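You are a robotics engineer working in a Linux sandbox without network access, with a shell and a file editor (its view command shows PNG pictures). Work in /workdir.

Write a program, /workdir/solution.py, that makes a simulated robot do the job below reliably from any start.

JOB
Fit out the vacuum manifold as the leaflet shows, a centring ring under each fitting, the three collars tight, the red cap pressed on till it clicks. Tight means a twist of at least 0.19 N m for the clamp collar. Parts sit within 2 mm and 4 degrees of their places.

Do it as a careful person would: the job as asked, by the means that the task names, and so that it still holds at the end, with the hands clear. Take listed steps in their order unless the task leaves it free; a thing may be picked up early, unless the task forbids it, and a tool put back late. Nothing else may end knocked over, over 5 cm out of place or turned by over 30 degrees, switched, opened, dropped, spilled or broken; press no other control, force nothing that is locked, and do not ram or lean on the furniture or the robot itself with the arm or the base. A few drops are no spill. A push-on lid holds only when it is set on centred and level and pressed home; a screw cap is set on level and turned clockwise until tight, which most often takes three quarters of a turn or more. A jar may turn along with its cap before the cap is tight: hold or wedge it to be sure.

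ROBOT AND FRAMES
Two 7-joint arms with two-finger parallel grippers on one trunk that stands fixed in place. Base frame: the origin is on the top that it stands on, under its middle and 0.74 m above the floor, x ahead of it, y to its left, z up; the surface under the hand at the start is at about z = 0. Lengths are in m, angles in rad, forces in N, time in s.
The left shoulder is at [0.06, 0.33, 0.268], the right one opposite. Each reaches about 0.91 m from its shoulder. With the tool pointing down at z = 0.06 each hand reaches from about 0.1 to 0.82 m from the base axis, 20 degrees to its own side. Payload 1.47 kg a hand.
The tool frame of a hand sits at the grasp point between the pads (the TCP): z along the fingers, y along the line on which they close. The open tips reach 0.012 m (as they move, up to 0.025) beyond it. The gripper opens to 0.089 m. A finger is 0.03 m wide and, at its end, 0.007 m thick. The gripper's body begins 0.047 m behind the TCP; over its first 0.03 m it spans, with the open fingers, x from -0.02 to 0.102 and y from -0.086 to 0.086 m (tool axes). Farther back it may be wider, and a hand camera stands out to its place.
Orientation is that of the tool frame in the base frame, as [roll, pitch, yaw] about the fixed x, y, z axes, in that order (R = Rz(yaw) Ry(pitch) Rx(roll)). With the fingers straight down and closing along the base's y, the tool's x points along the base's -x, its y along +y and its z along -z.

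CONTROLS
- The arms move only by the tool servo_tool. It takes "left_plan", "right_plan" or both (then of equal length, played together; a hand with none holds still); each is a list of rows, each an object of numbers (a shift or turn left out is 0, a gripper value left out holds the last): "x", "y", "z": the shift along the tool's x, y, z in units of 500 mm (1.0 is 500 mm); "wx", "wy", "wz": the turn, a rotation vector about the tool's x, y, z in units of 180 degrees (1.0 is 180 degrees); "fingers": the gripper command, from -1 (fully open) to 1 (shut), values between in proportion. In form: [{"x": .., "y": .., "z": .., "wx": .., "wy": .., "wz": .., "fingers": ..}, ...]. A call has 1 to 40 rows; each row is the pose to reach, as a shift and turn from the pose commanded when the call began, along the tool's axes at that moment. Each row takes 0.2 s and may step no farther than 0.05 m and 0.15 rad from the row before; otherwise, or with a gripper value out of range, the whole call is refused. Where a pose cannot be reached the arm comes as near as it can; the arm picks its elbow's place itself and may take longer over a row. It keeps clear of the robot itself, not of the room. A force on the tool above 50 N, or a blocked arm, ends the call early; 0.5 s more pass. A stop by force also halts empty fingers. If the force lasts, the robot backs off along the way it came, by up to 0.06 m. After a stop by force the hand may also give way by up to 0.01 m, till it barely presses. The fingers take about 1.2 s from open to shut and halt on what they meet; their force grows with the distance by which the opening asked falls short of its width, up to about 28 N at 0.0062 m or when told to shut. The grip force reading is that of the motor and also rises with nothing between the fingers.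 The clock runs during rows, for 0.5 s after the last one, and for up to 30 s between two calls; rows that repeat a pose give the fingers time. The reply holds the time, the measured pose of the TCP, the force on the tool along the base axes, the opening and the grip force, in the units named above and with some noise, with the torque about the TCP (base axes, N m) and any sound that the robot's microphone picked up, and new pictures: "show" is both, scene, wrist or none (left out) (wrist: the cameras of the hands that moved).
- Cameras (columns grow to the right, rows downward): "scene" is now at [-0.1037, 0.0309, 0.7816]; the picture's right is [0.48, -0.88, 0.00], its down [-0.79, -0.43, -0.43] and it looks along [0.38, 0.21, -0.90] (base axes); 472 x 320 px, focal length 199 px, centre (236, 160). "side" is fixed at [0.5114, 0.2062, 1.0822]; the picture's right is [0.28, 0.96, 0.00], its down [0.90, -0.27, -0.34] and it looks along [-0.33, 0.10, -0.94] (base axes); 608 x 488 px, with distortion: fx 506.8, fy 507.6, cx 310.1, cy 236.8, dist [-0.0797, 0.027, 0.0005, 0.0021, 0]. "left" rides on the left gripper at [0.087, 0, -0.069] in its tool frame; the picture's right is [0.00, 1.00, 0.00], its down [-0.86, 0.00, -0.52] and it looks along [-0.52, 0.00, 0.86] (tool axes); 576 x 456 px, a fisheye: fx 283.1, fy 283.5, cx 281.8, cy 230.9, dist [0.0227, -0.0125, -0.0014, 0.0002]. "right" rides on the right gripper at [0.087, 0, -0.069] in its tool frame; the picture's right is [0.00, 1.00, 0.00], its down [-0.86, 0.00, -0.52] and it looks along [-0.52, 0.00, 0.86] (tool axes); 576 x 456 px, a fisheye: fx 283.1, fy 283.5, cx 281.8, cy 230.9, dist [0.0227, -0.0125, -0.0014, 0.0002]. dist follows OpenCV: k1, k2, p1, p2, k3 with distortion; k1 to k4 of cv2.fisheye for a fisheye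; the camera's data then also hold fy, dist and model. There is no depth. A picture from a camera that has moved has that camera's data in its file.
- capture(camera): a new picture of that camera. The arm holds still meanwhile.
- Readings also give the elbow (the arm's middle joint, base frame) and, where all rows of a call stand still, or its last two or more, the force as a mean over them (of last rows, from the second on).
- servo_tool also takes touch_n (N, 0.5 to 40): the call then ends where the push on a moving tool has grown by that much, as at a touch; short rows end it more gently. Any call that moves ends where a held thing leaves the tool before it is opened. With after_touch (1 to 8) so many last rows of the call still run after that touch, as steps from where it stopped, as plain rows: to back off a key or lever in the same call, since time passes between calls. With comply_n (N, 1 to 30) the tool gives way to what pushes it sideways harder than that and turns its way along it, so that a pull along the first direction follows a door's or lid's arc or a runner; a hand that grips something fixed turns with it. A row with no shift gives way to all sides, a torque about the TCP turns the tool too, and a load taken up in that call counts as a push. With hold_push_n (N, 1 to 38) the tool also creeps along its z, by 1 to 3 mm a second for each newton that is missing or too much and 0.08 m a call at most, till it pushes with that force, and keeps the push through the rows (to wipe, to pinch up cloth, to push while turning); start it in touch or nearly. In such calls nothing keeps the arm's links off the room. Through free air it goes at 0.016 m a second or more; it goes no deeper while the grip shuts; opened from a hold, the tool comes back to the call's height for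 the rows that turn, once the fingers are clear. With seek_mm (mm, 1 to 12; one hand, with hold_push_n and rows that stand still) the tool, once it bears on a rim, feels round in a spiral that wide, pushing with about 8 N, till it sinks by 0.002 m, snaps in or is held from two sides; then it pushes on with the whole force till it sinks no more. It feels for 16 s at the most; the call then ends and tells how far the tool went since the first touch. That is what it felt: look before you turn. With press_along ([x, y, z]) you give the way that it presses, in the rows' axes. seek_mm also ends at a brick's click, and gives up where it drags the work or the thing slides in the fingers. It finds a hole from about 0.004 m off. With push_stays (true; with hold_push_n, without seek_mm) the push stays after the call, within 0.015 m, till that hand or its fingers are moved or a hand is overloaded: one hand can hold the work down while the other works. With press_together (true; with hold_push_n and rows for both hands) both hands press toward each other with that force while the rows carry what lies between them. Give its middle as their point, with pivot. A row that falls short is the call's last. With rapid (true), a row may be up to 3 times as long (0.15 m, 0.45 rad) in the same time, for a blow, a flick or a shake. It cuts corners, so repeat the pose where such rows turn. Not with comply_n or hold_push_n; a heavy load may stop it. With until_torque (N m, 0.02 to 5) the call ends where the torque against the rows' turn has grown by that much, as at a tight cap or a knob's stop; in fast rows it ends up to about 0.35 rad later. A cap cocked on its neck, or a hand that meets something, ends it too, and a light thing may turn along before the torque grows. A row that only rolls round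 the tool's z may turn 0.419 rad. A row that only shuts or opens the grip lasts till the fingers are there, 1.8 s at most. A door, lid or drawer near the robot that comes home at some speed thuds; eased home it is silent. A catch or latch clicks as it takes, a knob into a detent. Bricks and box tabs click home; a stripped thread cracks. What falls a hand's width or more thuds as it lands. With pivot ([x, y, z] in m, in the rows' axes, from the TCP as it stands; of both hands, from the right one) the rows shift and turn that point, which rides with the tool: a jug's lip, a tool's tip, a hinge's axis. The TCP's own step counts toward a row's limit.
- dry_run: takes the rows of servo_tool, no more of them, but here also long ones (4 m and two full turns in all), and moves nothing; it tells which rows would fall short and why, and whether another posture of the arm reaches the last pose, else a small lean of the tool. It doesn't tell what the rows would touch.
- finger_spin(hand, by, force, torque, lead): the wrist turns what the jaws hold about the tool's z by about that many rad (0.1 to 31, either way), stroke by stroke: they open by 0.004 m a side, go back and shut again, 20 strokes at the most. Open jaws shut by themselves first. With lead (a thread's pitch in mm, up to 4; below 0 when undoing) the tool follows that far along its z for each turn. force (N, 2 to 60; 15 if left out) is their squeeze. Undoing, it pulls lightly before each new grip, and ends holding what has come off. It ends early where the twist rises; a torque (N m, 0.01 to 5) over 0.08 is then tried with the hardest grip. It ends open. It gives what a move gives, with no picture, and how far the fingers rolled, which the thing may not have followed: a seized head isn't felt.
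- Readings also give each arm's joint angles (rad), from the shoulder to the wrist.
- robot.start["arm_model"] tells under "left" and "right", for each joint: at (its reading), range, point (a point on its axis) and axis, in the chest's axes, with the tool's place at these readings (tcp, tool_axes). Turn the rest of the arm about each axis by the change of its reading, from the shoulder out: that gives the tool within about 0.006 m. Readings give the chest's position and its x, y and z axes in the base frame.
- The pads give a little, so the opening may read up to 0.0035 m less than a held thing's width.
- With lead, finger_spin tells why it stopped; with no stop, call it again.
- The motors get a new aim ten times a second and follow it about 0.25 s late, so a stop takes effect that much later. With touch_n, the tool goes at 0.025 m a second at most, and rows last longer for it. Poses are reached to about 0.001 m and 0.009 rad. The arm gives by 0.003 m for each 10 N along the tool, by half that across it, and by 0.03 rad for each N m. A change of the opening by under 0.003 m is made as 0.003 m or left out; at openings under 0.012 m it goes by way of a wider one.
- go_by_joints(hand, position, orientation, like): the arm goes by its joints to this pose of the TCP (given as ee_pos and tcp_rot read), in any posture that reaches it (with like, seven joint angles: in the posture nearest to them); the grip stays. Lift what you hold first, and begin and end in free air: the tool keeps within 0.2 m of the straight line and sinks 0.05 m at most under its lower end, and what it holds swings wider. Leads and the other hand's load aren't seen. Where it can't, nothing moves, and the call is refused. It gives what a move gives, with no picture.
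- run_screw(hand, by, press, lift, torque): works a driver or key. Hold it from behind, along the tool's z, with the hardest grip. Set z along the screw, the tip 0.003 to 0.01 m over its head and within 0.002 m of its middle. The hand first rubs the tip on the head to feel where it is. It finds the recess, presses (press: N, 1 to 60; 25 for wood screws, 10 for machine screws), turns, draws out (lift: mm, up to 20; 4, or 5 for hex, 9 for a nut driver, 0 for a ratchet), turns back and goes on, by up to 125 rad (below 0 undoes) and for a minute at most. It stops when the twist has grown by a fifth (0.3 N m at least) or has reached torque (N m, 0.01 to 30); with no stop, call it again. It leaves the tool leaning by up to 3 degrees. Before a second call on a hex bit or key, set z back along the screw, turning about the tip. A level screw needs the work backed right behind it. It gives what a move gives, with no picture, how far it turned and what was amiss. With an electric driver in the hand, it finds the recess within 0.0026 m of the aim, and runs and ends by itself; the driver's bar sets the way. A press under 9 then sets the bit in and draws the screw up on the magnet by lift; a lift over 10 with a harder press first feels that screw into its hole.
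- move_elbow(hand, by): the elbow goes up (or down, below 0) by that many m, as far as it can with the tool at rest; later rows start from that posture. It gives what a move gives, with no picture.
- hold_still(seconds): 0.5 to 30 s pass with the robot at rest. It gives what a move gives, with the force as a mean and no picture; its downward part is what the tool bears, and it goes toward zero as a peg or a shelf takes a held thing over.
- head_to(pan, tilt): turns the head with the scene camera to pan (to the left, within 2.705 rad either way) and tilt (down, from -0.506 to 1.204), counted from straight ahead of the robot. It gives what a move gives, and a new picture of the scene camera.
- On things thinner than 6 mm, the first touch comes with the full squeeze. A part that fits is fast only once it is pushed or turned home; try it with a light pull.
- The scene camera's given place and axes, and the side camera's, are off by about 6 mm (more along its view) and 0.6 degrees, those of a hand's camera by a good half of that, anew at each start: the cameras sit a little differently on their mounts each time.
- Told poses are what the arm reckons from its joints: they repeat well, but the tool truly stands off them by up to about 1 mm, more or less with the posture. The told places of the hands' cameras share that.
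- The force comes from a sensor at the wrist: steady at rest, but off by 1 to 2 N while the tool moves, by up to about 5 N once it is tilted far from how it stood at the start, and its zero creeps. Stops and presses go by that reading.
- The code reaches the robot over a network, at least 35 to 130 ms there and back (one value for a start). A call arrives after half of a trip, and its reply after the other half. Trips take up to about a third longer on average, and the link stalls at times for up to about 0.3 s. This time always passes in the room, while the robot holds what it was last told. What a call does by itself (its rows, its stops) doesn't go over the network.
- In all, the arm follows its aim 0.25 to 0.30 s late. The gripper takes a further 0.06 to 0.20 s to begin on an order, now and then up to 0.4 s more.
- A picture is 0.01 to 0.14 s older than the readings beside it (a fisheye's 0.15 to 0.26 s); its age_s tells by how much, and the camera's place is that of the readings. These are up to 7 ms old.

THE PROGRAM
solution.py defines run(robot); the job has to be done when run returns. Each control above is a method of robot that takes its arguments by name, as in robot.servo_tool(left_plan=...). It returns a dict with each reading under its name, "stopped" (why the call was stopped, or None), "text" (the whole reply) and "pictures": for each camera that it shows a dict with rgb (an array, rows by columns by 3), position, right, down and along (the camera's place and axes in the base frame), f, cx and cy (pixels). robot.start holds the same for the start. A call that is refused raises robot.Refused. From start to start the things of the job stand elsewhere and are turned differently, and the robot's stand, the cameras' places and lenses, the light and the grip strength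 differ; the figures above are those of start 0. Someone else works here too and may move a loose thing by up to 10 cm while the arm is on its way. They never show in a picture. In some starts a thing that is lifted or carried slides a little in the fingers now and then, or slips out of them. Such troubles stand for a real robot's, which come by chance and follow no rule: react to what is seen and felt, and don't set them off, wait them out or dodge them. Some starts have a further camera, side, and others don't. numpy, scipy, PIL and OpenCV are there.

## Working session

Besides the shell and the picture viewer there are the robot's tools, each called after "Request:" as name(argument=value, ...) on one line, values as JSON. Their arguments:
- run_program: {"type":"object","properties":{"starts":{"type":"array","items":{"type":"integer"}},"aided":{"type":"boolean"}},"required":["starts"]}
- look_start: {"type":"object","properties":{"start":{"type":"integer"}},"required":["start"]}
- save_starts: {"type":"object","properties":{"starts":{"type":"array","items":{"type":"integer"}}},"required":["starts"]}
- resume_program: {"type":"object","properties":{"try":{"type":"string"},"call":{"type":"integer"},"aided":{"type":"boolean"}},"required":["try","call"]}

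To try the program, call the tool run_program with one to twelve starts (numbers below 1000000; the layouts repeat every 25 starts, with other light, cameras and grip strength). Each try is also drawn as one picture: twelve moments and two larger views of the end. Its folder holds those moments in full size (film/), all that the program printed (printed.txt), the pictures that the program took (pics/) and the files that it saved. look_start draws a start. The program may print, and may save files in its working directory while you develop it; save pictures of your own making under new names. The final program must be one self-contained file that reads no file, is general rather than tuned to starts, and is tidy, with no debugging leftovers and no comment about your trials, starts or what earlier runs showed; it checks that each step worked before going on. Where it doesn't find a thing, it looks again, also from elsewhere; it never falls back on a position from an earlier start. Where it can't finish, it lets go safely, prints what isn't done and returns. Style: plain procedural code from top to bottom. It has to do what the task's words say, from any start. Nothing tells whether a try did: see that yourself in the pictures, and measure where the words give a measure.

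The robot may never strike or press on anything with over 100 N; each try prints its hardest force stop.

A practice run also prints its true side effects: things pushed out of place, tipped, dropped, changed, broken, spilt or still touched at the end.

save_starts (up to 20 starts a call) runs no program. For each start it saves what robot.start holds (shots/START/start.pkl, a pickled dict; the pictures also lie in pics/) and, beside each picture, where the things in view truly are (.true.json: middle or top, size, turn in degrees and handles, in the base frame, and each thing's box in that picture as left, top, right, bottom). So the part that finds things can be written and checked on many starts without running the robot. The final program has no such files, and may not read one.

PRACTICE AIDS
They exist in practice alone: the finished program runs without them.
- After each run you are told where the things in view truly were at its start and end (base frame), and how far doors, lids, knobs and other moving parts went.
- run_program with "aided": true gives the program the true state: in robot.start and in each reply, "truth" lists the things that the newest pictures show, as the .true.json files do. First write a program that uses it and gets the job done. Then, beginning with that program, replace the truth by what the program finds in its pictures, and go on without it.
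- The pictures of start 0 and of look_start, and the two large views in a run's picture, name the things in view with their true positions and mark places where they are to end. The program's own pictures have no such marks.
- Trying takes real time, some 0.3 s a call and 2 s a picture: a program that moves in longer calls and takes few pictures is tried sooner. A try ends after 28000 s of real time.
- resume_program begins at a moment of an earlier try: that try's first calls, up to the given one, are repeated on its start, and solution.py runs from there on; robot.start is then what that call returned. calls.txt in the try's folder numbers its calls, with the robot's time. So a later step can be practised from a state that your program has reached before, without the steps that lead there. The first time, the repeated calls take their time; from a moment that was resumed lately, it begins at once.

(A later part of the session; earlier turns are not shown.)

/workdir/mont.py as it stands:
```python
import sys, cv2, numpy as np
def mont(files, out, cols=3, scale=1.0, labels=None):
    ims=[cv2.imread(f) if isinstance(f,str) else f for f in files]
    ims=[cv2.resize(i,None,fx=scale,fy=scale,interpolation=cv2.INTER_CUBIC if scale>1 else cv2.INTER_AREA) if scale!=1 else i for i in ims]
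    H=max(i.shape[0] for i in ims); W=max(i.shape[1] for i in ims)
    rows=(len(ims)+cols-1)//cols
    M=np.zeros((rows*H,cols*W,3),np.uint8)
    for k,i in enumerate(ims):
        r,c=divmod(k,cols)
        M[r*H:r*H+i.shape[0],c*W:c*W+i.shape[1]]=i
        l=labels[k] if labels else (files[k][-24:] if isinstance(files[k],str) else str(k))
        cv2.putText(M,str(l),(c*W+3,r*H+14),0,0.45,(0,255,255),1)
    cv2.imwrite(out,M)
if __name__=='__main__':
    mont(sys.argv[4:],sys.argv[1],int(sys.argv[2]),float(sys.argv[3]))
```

```bash
cd /workdir && cat c249c.py && python3 - <<'E'
import glob,re
from mont import mont
fs=sorted(glob.glob('runs/041_start321/pics/*.png'),key=lambda f:int(re.findall(r'(\d+)_\w+\.png',f)[0]))
fs=[f for f in fs if 323<=int(re.findall(r'(\d+)_\w+\.png',f)[0])<=415]
mont(fs,'/tmp/m.png',5,0.6,[f.split('/')[-1] for f in fs])
E
```

```text
from f2 import *
import lib
def views_of(run,hand,lo,hi):
    out=[]
    for f in sorted(glob.glob(f'runs/{run}/pics/*_{hand}.png')):
        n=int(os.path.basename(f).split('_')[0])
        if lo<=n<=hi:
            v=as_view(pic(f),np.zeros(6)); v.depth=np.full_like(depth_map(v,np.array([[0,0,-5.]]),np.array([0.001])),9); v.name=n; out.append(v)
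    return out
if __name__=='__main__':
    man,leaf,_,_=rec('c249.pkl')
    job=SimpleNamespace(manifold=man,mount_error={h:np.zeros(6) for h in HANDS},manifold_for={})
    solve_mount(job,'right',views_of('033_start249','right',10,40)); solve_mount(job,'left',views_of('033_start249','left',44,71))
    print(job)
    pickle.dump((job.manifold,job.mount_error,job.manifold_for,leaf),open('c249c.pkl','wb'))
```

View /tmp/m.png

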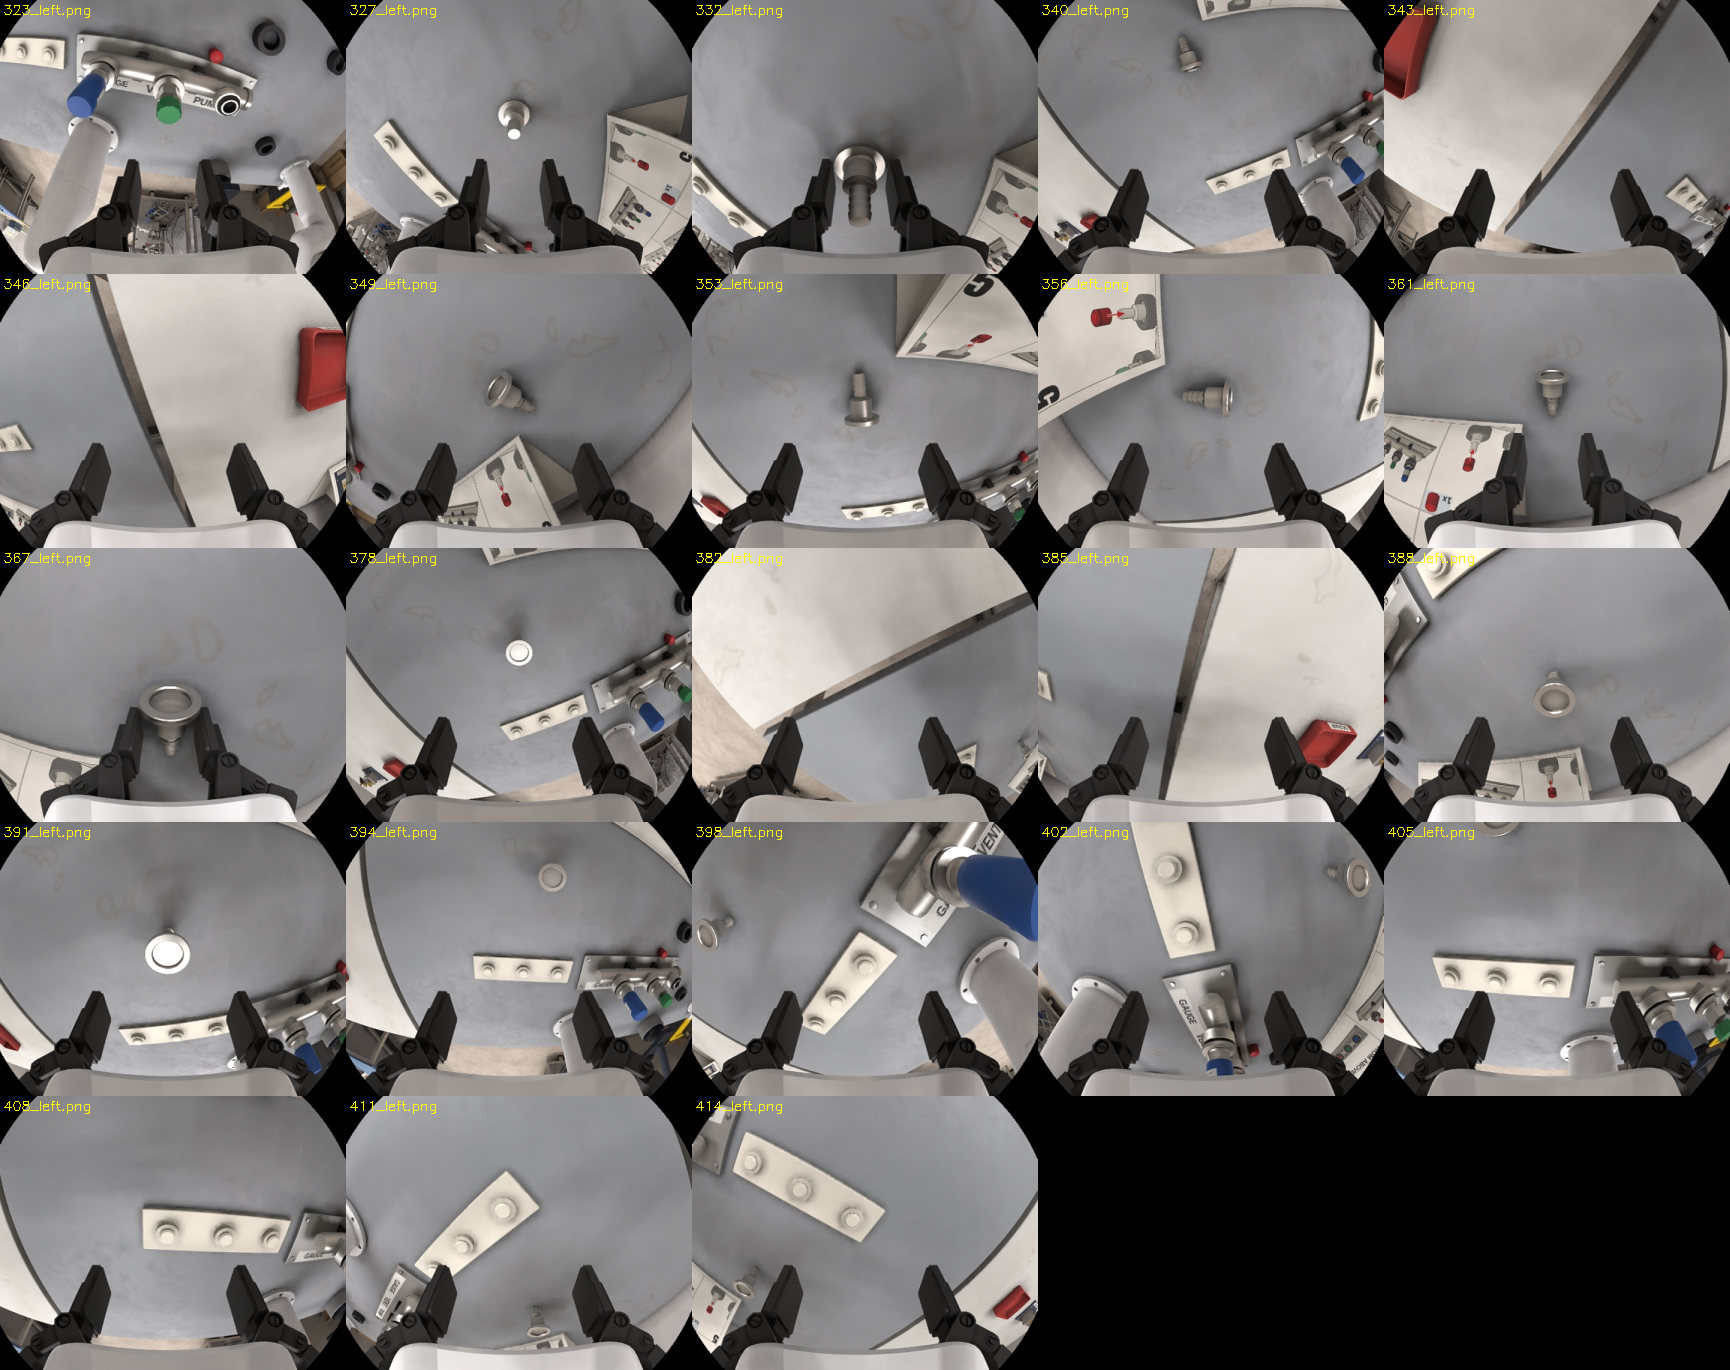

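```bash
cd /workdir && sed -n 120,229p src/g_plan.py; cat f2.py | head -60; cat ed.py
```

```text
    spots = work_grid(job, 0.04)[4:-3, 2:-2].reshape(-1, 3)
    room = np.minimum(free_table(job, spots, [grip.part]), 0.11)
    ranks = np.argsort(norm(spots - near * [1, 1, 0]) - 8 * room + 5 * near_edge(job, spots) + (spots[:, 0] < 0.15))
    axes = pointing_down(0, grip.lean)
    height = max(rest_height(grip.part.kind, axes @ grip.axis), axes[2] @ grip.foot + finger_depth(axes, grip.width)) + 0.003
    for spot in spots[ranks[room[ranks] > 0.045][:24:3]]:
        way = best_way(job, hand, grip, spot + height * UP, pointing_down(YAWS[::2], grip.lean), 0.11, [grip.part], False)
        if way and way.cost < 6:
            return way
    return None


def plan_transfer(job, part, port):
    """The ways to a standing part and on to its port, with the hand and lean that suit both best."""
    best = (np.inf, None)
    for lean, hand in itertools.product(LEANS, HANDS):
        toll, grip = abs(lean) * (24 if part.kind == "ring" else 12), usual_grip(part, lean)
        way = toll < best[0] and way_to_part(job, hand, grip, pointing_down(YAWS, lean))
        if way and toll + way.cost < best[0]:
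            onward = way_to_port(job, hand, grip, port)
            if onward and toll + way.cost + onward.cost < best[0]:
                best = (toll + way.cost + onward.cost, (way, onward))
    return best[1]


def flange_in_the_way(grip):
    """Whether the fingers would close on a fitting's flange instead of its body."""
    if SHAPES[grip.part.kind].radius < grip.width / 2 + 0.002:
        return False
    chord = grip.foot + 0.005 * grip.axis + np.linspace(-0.016, 0.016, 9)[:, None] * np.cross(grip.axis, [0, 1, 0])
    return ((np.abs(chord[:, 0]) < 0.016) & (chord[:, 2] < tip_reach(grip.width) + 0.001)).any()


def righting_grips(job, part):
    """(cost, grip, tool axes) for the holds on a part in any pose; those that let it be stood up cost least."""
    tilt, direction = np.arccos(part.axis[2]), np.arctan2(part.axis[1], part.axis[0])
    leans = (0.0, 0.25, -0.25, -0.45, -0.6, 0.6, 0.9, 1.1)
    for (dislike, width, along), side, lean in itertools.product(places_to_hold(part), (1, -1), leans):
        height = rest_height(part.kind, part.axis) + along * part.axis[2]
        slant = wrap(lean - side * tilt)
        later = np.clip(slant, *LEAN_RANGE)
        if abs(slant - later) < RIGHTS_ITSELF[part.kind] and not dislike:
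            toll = 3 * abs(slant - later) / RIGHTS_ITSELF[part.kind]
        elif on_its_head(part) and abs(slant - later) < 1.85:
            left_over = max(abs(slant - later), np.pi / 2)
            later, toll = slant - np.sign(slant) * left_over, 8 * (left_over - np.pi / 2)
        else:
            later, toll = np.clip(lean, *LEAN_RANGE), 12 + dislike
        axis = UP @ pointing_down(0, slant)
        attitudes = rot_z(direction) @ rot_y(tilt) @ pointing_down(YAWS, slant)
        for axes, offset in itertools.product(attitudes, (0.0, 0.008, -0.008)):
            sag = 0.013 * abs(axes[2, 0]) + offset * axes[2, 0] + abs(axes[2, 1]) * ((width + job.slack) / 2 + 0.003)
            deepest = min(0.008, (height - 0.002 - sag) / max(-axes[2, 2], 0.01))
            for depth in (deepest, deepest - 0.005) if axes[2, 2] < -0.4 and abs(axes[2, 1]) < 0.52 else ():
                grip = grip_at(part, width, [offset, 0, tip_reach(width) - depth] - along * axis, axis, later)
                if depth > -0.002 and not flange_in_the_way(grip):
                    askew = 3.3 * norm(axes[2, :2]) + 5 * abs(axes[2, 1])
                    yield toll + askew + 250 * abs(offset) + 300 * (0.008 - depth), grip, axes


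def plan_righting(job, part):
    """The ways to take a part in any pose and to set it on the table, as far upright as one turn allows."""
    best, onwards = (np.inf, None), {}
    for (toll, grip, axes), hand in itertools.product(sorted(righting_grips(job, part), key=lambda option: option[0]), HANDS):
        way = toll + 1.5 < best[0] and onwards.get((hand, grip.lean), True) and way_to_part(job, hand, grip, [axes])
        if way and toll + way.cost < best[0]:
            onward = onwards[hand, grip.lean] = way_to_table(job, hand, grip, part.foot)
            best = (toll + way.cost, (way, onward)) if onward else best
    return best[1]


def plan_move(job, part, port):
    """The ways for a part's next move and whether that ends on its port; a tight squeeze is the last resort."""
    for job.margin, job.slack, job.graze, job.berth in SQUEEZES:
        ways = plan_transfer(job, part, port) if part.axis[2] == 1 and port is not None else None
        if ways:
            return *ways, True
        ways = plan_righting(job, part)
        if ways:
            return *ways, False
    return None


def plan_push(job, part):
    """A way for the shut fingers to come down behind a part and push it out of a corner, by way.push."""
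    balls, tips, options = part_balls(part.kind, part.foot, part.axis, around=12), tip_reach(0) * UP, []
    middle = balls[:, :3].mean(0) * [1, 1, 0]
    leans = [np.eye(3)] + [from_rotvec(lean * rot_z(yaw)[:, 0]) for lean in (0.3, 0.45, 0.6) for yaw in YAWS[::2]]
    for yaw in YAWS:
        ahead = rot_z(yaw)[:, 0]
        track = middle + np.linspace(0, PUSH_LENGTH, 9)[:, None] * ahead
        gaps, edge = free_table(job, track, [part], 0.012), near_edge(job, track)
        if gaps.min() > min(gaps[0], SHAPES[part.kind].radius + 0.005) - 0.002 and edge[-1] < edge[0] + 0.01:
            for lean, quarter in itertools.product(leans, range(4)):
                axes = lean @ pointing_down(yaw + quarter * np.pi / 2)
                behind = ((middle - balls[:, :3]) @ ahead).max() + (0.022 if quarter % 2 else 0.03)
                place = (middle - behind * ahead - axes @ tips) * [1, 1, 0] + (finger_depth(axes, 0) + 0.003) * UP
                cost = norm(axes[2, :2]) - 0.5 * (quarter % 2) + abs(np.cross(ahead, part.axis)[2]) - 30 * min(gaps[-1], 0.1)
                options.append((cost, len(options), place, axes, ahead))
    best = (np.inf, None)
    for (cost, _, place, axes, ahead), hand in itertools.product(sorted(options), HANDS):
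        lifts = [axes[:, 2] * 0.1 / axes[2, 2], 0.1 * UP]
        way = cost + 1.5 < best[0] and way_out(job, hand, (place, axes), lifts, room_for(job, hand), 0.0, None)
        if way and cost + way.cost < best[0]:
            way.place, way.push = place, (PUSH_LENGTH + 0.008) * ahead
            passed, reached = follow(hand, way.near, place + way.push, axes)
            if (reached[0] and clearance(hand, passed[:, 0], room_for(job, hand, [part]), 0.0).min() > job.margin
                    and parked_choice(job, OTHER[hand], [way.near, way.above, passed[-1, 0]])[1] > 0.003):
                best = (cost + way.cost, way)
    return best[1]
from tv import *
import sys
from multiprocessing import Pool
CAL={}
for d in sorted(glob.glob('runs/01[345]*')):
    if os.path.exists(d+'/cal.pkl'): CAL[int(d.split('start')[1])%25]=rec(d+'/cal.pkl')
MAN=rec('manifolds.pkl')
for d in sorted(glob.glob('runs/0[2-9]*')):
    if os.path.exists(d+'/v022.pkl'):
        r=rec(d+'/v022.pkl');CAL[int(d.split('start')[1])%25]=(None,{'left':r['manifold']},r['leaflet'])
def layout(i):
    T=rec("all.pkl")[i];job=SimpleNamespace(stand=None,state={},parts=[],parked={h:True for h in HANDS},grip={h:None for h in HANDS},shunned=[],margin=0.004,slack=0.016,graze=0.0,berth=0.015,rng=np.random.default_rng(0),trail={h:None for h in HANDS})
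    for h in HANDS: job.state[h+'_joint angles']=PARKED.copy();job.state[h+'_width']=FULL_WIDTH
    job.manifold=CAL[i][1]['left'] if i in CAL else np.array(MAN[i][-1] if len(MAN[i])==2 else MAN[i])
    for t in T:
        if t['name'] in KIND:
            p=Part(KIND[t['name']]);p.foot=np.array(t['centre'][:2]+[t['foot_top_z'][0]]);job.parts.append(p)
        if t['name']=='ring stand': job.stand=np.array(t['centre'][:2]+[np.radians(t['yaw'])])
        if t['name']=='leaflet':
            y=np.radians(t['yaw']);job.leaflet=np.append(np.array(t['centre'][:2])-rot_z(y)[:2,1]*0.096,y)
    if i in CAL: job.leaflet=CAL[i][2]
    return job
def test(i):
    try: job=layout(i)
    except Exception as e: return f'{i} -- {e!r}'
    out=f'{i:2d} n={len(job.parts)} ';t0=time.time()
    for kind,port in STEPS:
        c=sorted([p for p in job.parts if p.kind==kind and p.port is None],key=lambda part: norm((part.foot - port_place(job.manifold, port))[:2]))
        if not c: out+=f'{kind[:3]}? ';continue
        pl=next(filter(None,(plan_move(job,p,port) for p in c)),None)
        part=pl[0].grip.part if pl else c[0]
        out+=(f'{pl[0].hand[0]}{pl[0].cost+pl[1].cost:.1f}'+(f'/{kind[:3]}{pl[0].grip.lean:.2f}' if pl[0].grip.lean else '')+('' if pl[2] else '!STAGE')+('' if job.margin>0.003 else '!tight') if pl else f'FAIL-{kind}{part.foot[:2]}')+' '
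        part.port=port;part.foot=np.append(port_place(job.manifold,port)[:2],SEAT_Z[kind])
    return out+'%.0fs'%(time.time()-t0)
if __name__=='__main__':
    with Pool(2) as P:
        for o in P.imap(test,[int(a) for a in sys.argv[1:]] or [i for i in range(25) if i!=17]): print(o,flush=True)
import re
def sub(f,a,b,n=1):
    s=open('src/'+f).read(); assert s.count(a)>=1,(f,a); assert n==0 or s.count(a)==n,(f,a,s.count(a)); open('src/'+f,'w').write(s.replace(a,b))
def swap(f,name,new):
    s=open('src/'+f).read(); m=re.search(r'^def %s\(.*?(?=^\n\n|\Z)'%name,s,re.S|re.M); assert m,name
    open('src/'+f,'w').write(s[:m.start()]+new+s[m.end():])
```

View /workdir/runs/041_start310/film.png

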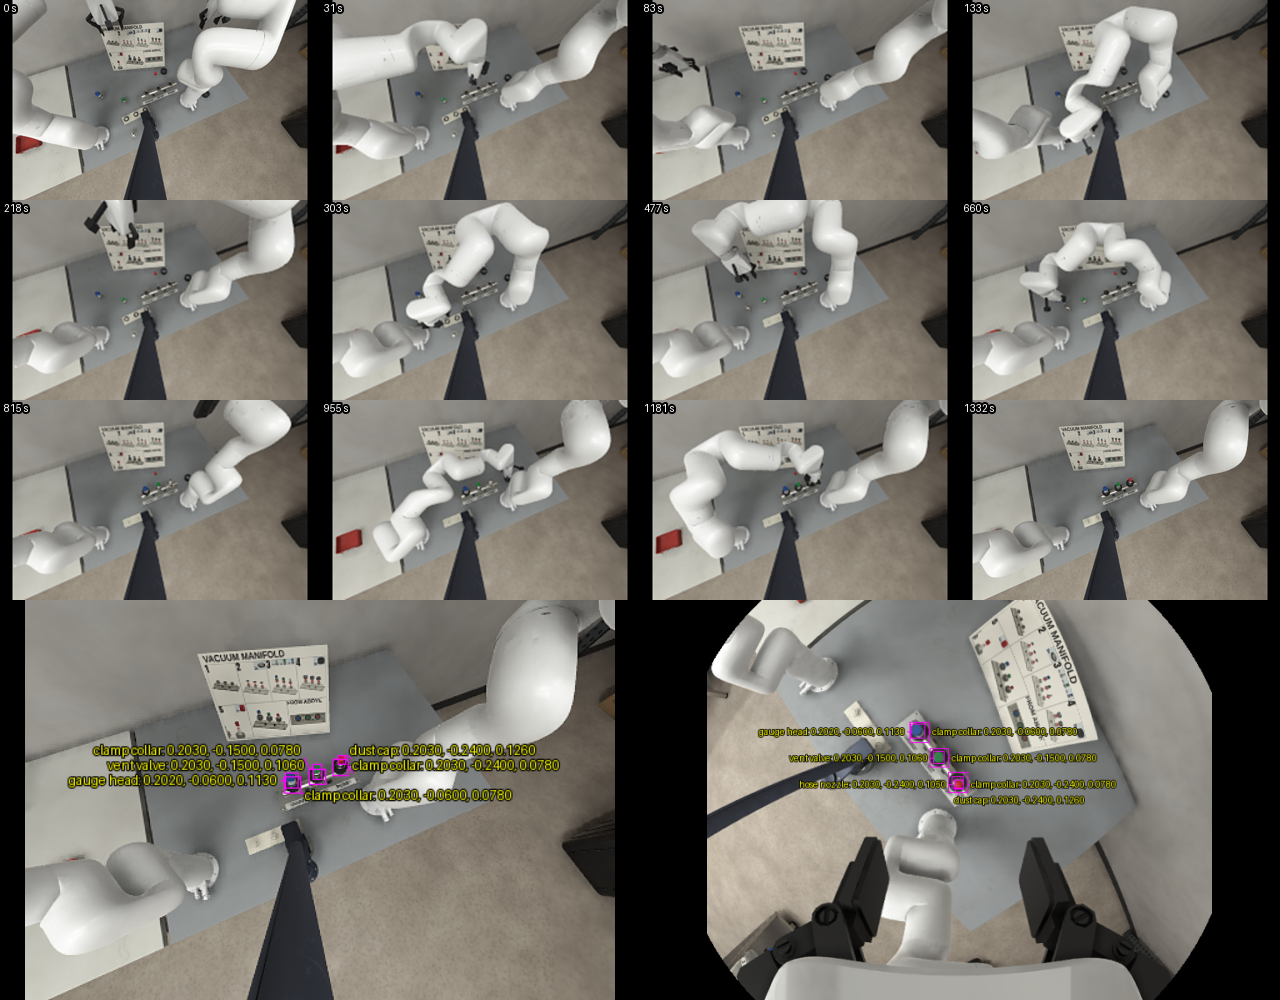

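```bash
cd /workdir && grep -v -E "s (servo_tool|go_by_joints|capture|hold_still)$" runs/041_start310/calls.txt | head; cat src/b_move.py; cat src/e_room.py
```

```text
# ---------------------------------------------------------------- moving

PARKED = np.array([0.0, -0.4, 0.0, 0.9, 0.0, 2.3, 0.0])


class Setback(Exception):
    """A step did not work out as planned."""


class Missing(Setback):
    """A part was looked for in vain."""


def order(job, control, **arguments):
    reply = getattr(job.robot, control)(**arguments)
    job.state.update(reply)
    job.let_slip |= "left the tool" in (reply.get("stopped") or "")
    return reply


def reading(job, hand, name):
    return np.array(job.state[f"{hand}_{name}"], float)


def tool_pose(job, hand):
    return reading(job, hand, "ee_pos"), Rotation.from_euler("xyz", reading(job, hand, "tcp_rot")).as_matrix()


def servo(job, hand, place, axes=None, step=0.02, turn_step=0.12, rest=0, **options):
    """Take the tool straight to a pose. Rows count from the pose last commanded, which job.aim tracks."""
    from_place, from_axes = job.aim[hand]
    axes = from_axes if axes is None else axes
    shift, turn = (place - from_place) @ from_axes, to_rotvec(from_axes.T @ axes)
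    count = int(np.clip(np.ceil(max(norm(shift) / step, norm(turn) / turn_step)), 1, 40 - rest))
    shares = np.append(np.arange(1, count + 1) / count, np.ones(rest))
    rows = [dict(zip(("x", "y", "z", "wx", "wy", "wz"), (share * np.append(shift / 0.5, turn / np.pi)).tolist()))
            for share in shares]
    reply = order(job, "servo_tool", **{f"{hand}_plan": rows}, **options)
    job.aim[hand] = (np.array(place, float), axes)
    if reply["stopped"] and "on the row's line" in reply["stopped"]:
        way = unit(place - from_place)
        job.aim[hand] = (from_place + way * ((tool_pose(job, hand)[0] - from_place) @ way), axes)
    elif reply["stopped"] or "out of reach" in reply["text"]:
        job.aim[hand] = tool_pose(job, hand)
    return reply


def set_opening(job, hand, width):
    """Open the fingers to a width, or shut them for 0, and return the width that they reach."""
    order(job, "servo_tool", **{f"{hand}_plan": [{"fingers": float(np.clip(1 - 2 * width / FULL_WIDTH, -1, 1))}]})
    job.opened_to[hand] = width or job.opened_to[hand]
    return float(reading(job, hand, "width"))


def go_by_joints(job, hand, start, goal):
    """One straight leg in joint space; halved where the tool would stray far, or where the robot refuses it."""
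    track = frames(hand, np.linspace(start, goal, 21))[7][0]
    place, axes = frames(hand, goal)[7]
    reply = None
    if gap_to_capsule(track, track[0], track[-1], 0).max() < 0.12 and track[:, 2].min() > track[[0, -1], 2].min() - 0.03:
        try:
            reply = order(job, "go_by_joints", hand=hand, position=place.tolist(), like=goal.tolist(),
                          orientation=Rotation.from_matrix(axes).as_euler("xyz").tolist())
            job.aim[hand] = tool_pose(job, hand) if reply["stopped"] else (place, axes)
        except job.robot.Refused as why:
            note("<<refused", hand, goal.round(1).tolist(), place.round(2).tolist(), str(why)[:150], ">>")
            reply = servo(job, hand, place, axes) if norm(goal - start) < 0.3 else None
    if reply is None:
        go_by_joints(job, hand, start, (start + goal) / 2)
        go_by_joints(job, hand, (start + goal) / 2, goal)
    elif reply["stopped"]:
        raise Setback(f"the {hand} arm {reply['stopped']}")


def stand_up(job, hand):
    """Draw an arm up over its own base, where it hides little and is out of the other's way."""
    place = job.aim[hand][0]
    servo(job, hand, np.append(place[:2], max(place[2], 0.40)), step=0.04)
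    joints = reading(job, hand, "joint angles")
    go_by_joints(job, hand, joints, PARKED + joints * [1, 0, 0, 0, 0, 0, 0.5])


# ---------------------------------------------------------------- getting about

PORT_TOP = 0.074
WORK_AREA = np.array([[-0.58, -0.30], [0.58, 0.36]])
BACK_LIMIT = 0.47
CLUTTER_TOP = 0.07
SWINGS = np.linspace(-2.8, 2.8, 15)


def block(pose, low, high):
    """The six planes of a box that is given in the frame (x, y, yaw) of a thing on the table."""
    axes, origin = rot_z(pose[2]).T, pose * [1, 1, 0]
    return np.vstack([np.c_[axes, axes @ origin + high], np.c_[-axes, -(axes @ origin + low)]])


def port_place(manifold, port):
    return placed(np.array([[(port - 1) * PITCH, 0, BORE_Z]]), manifold)[0]


def part_balls(kind, foot, axis, around=6):
    """Balls (x, y, z, radius) that cover a part."""
    shape, balls = SHAPES[kind], []
    for z in np.linspace(0.006, shape.height - 0.004, 1 + int(shape.height / 0.018)):
        radius = max(r for r, top in shape.steps if top > z - 0.005)
        ring = rot_z(np.arange(around) * 2 * np.pi / around) @ [max(radius - 0.007, 0), 0, z]
        balls.append(np.c_[foot + ring @ axes_along(axis).T, np.full(around, 0.008)])
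    return np.vstack(balls)


def room_for(job, hand, without=(), cluttered=False):
    """What an arm has to keep clear of, with the other arm as a bare column; cluttered fills the table."""
    face = unit(np.cross(LEAFLET[1] - LEAFLET[0], LEAFLET[3] - LEAFLET[0])) @ rot_z(job.leaflet[2]).T
    berth = -0.005 if "berth" in without else job.berth
    half = LEAFLET[1, 0] + berth
    solids = [np.vstack([block(job.leaflet, [-half, -0.8 * berth, -1], [half, 0.21, 0.275]),
                         np.append(face, face[:2] @ job.leaflet[:2] + 0.8 * berth)]),
              block(job.manifold, [-2, BACK_LIMIT, -1], [2, 2, 2]),
              block(job.manifold, [-0.156, -0.057, -1], [0.156, 0.037, 0.008])]
    posts = [(*port_place(job.manifold, port)[:2], 0.021, PORT_TOP) for port in range(3) if port not in without]
    if cluttered:
        solids.append(block(job.manifold, [-2, -2, -1], [2, 2, CLUTTER_TOP]))
    elif job.stand is not None and "stand" not in without:
        solids.append(block(job.stand, [-0.102, -0.03, -1], [0.102, 0.03, 0.008]))
        posts += [(x, y, *step) for x, y, _ in placed(PEGS, job.stand) for step in ((0.0135, PEG_Z), (0.009, 0.021))]
    capsules = [(*placed(np.array([[-0.12, 0, 0.036], [0.12, 0, 0.036]]), job.manifold), 0.021)]
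    for part in job.parts:
        shape = SHAPES[part.kind]
        if part.foot is None or part in without:
            continue
        if part.axis[2] < 0.9:
            capsules += [(ball[:3], ball[:3], ball[3]) for ball in part_balls(part.kind, part.foot, part.axis)]
        else:
            posts += [(*part.foot[:2], radius, part.foot[2] + top) for radius, top in shape.steps]
    column = SHOULDER[OTHER[hand]] + np.arange(-0.2, 0.61, 0.05)[:, None] * UP
    radii = np.where(column[:, 2] < 0.2, 0.03, 0.065)
    return {"posts": posts, "capsules": capsules, "solids": solids, "other arm": (column, radii)}


def beside_other_arm(job, hand, room):
    centres, radii, _ = body_balls(OTHER[hand], reading(job, OTHER[hand], "joint angles"), reading(job, OTHER[hand], "width"))
    return {**room, "other arm": (centres[0], radii)}


def ranked_postures(job, hand, pose, room, width, load=None, margin=0.004):
    """Postures for a tool pose that keep a margin to everything, the best first, with their costs."""
    joints = postures(hand, *pose, count=60)
    costs = awkwardness(joints) + 0.02 * norm(joints - reading(job, hand, "joint angles")) ** 2
    costs = costs + sum(3 * np.exp(-(norm(joints - failed) / 0.6) ** 2) for failed in job.shunned)
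    joints, costs = joints[np.argsort(costs)[:40]], np.sort(costs)[:40]
    if not len(joints) or clearance(hand, joints[:1], room, width, load, hand_only=True)[0] < margin:
        return joints[:0], costs[:0]
    gaps = clearance(hand, joints, room, width, load)
    costs = costs + 60 * np.maximum(0, 0.02 - gaps)
    ranks = [k for k in np.argsort(costs) if gaps[k] >= margin]
    return joints[ranks], costs[ranks]


def drive(job, hand, goal):
    """Take an arm to a posture on a free way; where none is found, it first goes back the way it came."""
    room = beside_other_arm(job, hand, room_for(job, hand, cluttered=True))
    body = (room, reading(job, hand, "width"), job.grip[hand] and job.grip[hand].balls, job.rng)
    way = [reading(job, hand, "joint angles")]
    path = joint_path(hand, way[0], goal, *body)
    if path is None and job.trail[hand]:
        for earlier in job.trail[hand][-2::-1]:
            way += joint_path(hand, way[-1], earlier, *body) or []
        path = joint_path(hand, way[-1], goal, *body)
        note("<<retrace", path is not None, ">>")
    if path is None:
        raise Setback(f"no free way for the {hand} arm")
    job.trail[hand] = way + path
    for start, end in zip(way + path, (way + path)[1:]):
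        go_by_joints(job, hand, start, end)


def parked_choice(job, hand, needed):
    """The upright posture of an arm that leaves most room for these postures of the other, and that room."""
    now = reading(job, hand, "joint angles")
    choices = np.tile(PARKED, (len(SWINGS) + 1, 1))
    choices[:, 0], choices[:, 6] = np.append(now[0], SWINGS), now[6] if job.parked[hand] else now[6] / 2
    centres, radii, _ = body_balls(OTHER[hand], needed, FULL_WIDTH)
    room = room_for(job, hand)
    room["other arm"] = (centres.reshape(-1, 3), np.tile(radii, len(centres)))
    gaps = clearance(hand, choices, room, FULL_WIDTH)
    best = np.argmax(np.minimum(gaps, 0.025) - 0.001 * np.abs(choices[:, 0] - now[0]))
    return choices[best], gaps[best]


def park(job, hand, needed=()):
    """Stand an arm upright, swung away from where the other arm is and needs to go."""
    joints, gap = parked_choice(job, hand, np.vstack([reading(job, OTHER[hand], "joint angles"), *needed]))
    if gap < 0:
        joints, _ = parked_choice(job, hand, needed)
        park(job, OTHER[hand], [joints])
    if norm(joints - reading(job, hand, "joint angles")) > 0.1:
        drive(job, hand, joints)
    job.parked[hand] = True


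def travel(job, hand, goal, later=()):
    job.last_goal = goal
    park(job, OTHER[hand], [goal, *later])
    job.parked[hand] = False
    drive(job, hand, goal)


def viewpoint(job, hand, target, distance, yaws, slant):
    """The cheapest posture from which the hand's camera has a free look at a point, with its cost."""
    room = room_for(job, hand, cluttered=True)
    opaque = {**room, "posts": [], "solids": room["solids"][:1]}
    best = (np.inf, None)
    for yaw in yaws:
        axes = pointing_down(yaw)
        eye = target - distance * axes @ [-np.sin(slant), 0, np.cos(slant)]
        sight = np.linspace(target + 0.03 * unit(eye - target), eye, 25)
        if gap_to_trunk(sight[1:]).min() < 0.01 or gap_to_things(sight, opaque).min() < 0:
            continue
        joints, costs = ranked_postures(job, hand, (eye - axes @ CAMERA_AT, axes), room, FULL_WIDTH, margin=0.015)
        if len(joints) and costs[0] < best[0] and parked_choice(job, OTHER[hand], joints[:1])[1] > 0.005:
            best = (costs[0], joints[0])
    return best


def look_from(job, hand, joints):
    """The hand's picture from a posture, or None if the arm does not get there."""
    try:
        travel(job, hand, joints)
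    except Setback:
        note("<<no view>>")
        job.shunned.append(joints)
        return None
    if reading(job, hand, "width") < FULL_WIDTH - 0.005:
        set_opening(job, hand, FULL_WIDTH)
    return look(job, hand)


def calibrate(job, hand):
    """Look at the bores from all sides, and from that find how the camera sits and where the manifold is."""
    middle = port_place(job.manifold, 1)
    stations = [viewpoint(job, hand, middle, distance, yaw + np.array([-0.25, 0, 0.25]), slant)[1]
                for yaw, (distance, slant) in zip(np.arange(8) * np.pi / 4, itertools.cycle([(0.16, 0.5), (0.27, 0.3)]))]
    stations = sorted((joints for joints in stations if joints is not None), key=lambda joints: joints[6])
    views = list(filter(None, (look_from(job, hand, joints) for joints in stations)))
    solve_mount(job, hand, views)
    return views


def solve_mount(job, hand, views):
    guess = np.concatenate([job.mount_error[hand], job.manifold])

    def misses(values):
        pixels = [project(remounted(view, values[:6]), port_place(values[6:], port)) - pixel for view, port, pixel in seen]
        return np.concatenate(pixels + [values[:6] / [0.01, 0.01, 0.01, 0.02, 0.02, 0.02]])

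    for reach in (0.028, 0.004, 0.002):
        seen = []
        for view, port in itertools.product(views, range(3)):
            score, centre = fit_outline(remounted(view, guess[:6]), "port", port_place(guess[6:], port), reach=reach)
            if score > 0.4:
                seen.append((view, port, project(view, centre)))
        if len(seen) < 8:
            raise Setback(f"the {hand} camera does not make out the ports")
        guess = least_squares(misses, guess, loss="cauchy", f_scale=max(0.5, reach * 150), x_scale=0.001).x
    if np.median(np.abs(misses(guess))) > 0.8:
        raise Setback(f"the {hand} camera's views of the ports disagree")
    job.mount_error[hand], job.manifold, job.manifold_for[hand] = guess[:6], guess[6:], guess[6:]
```

```bash
cd /workdir && python3 - <<'E'
import glob,re
from mont import mont
fs=sorted(glob.glob('runs/041_start310/pics/*.png'),key=lambda f:int(re.findall(r'(\d+)_\w+\.png',f)[0]))
fs=[f for f in fs if 75<=int(re.findall(r'(\d+)_\w+\.png',f)[0])<=340]
print(len(fs))
mont(fs[:30],'/tmp/m.png',6,0.5,[f.split('/')[-1] for f in fs[:30]])
mont(fs[30:],'/tmp/m2.png',6,0.5,[f.split('/')[-1] for f in fs[30:]])
E
cat runs/041_start310/printed.txt | head -30
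```

```text
43
Setback: the fingers did not get the ring.
Setback: the ring slipped out of the fingers.
Setback: the fingers did not get the ring.
Setback: the fingers did not get the ring.
Setback: no hand gets at the ring.
Setback: the gauge is not between the fingers.
The manifold is fitted out.
```

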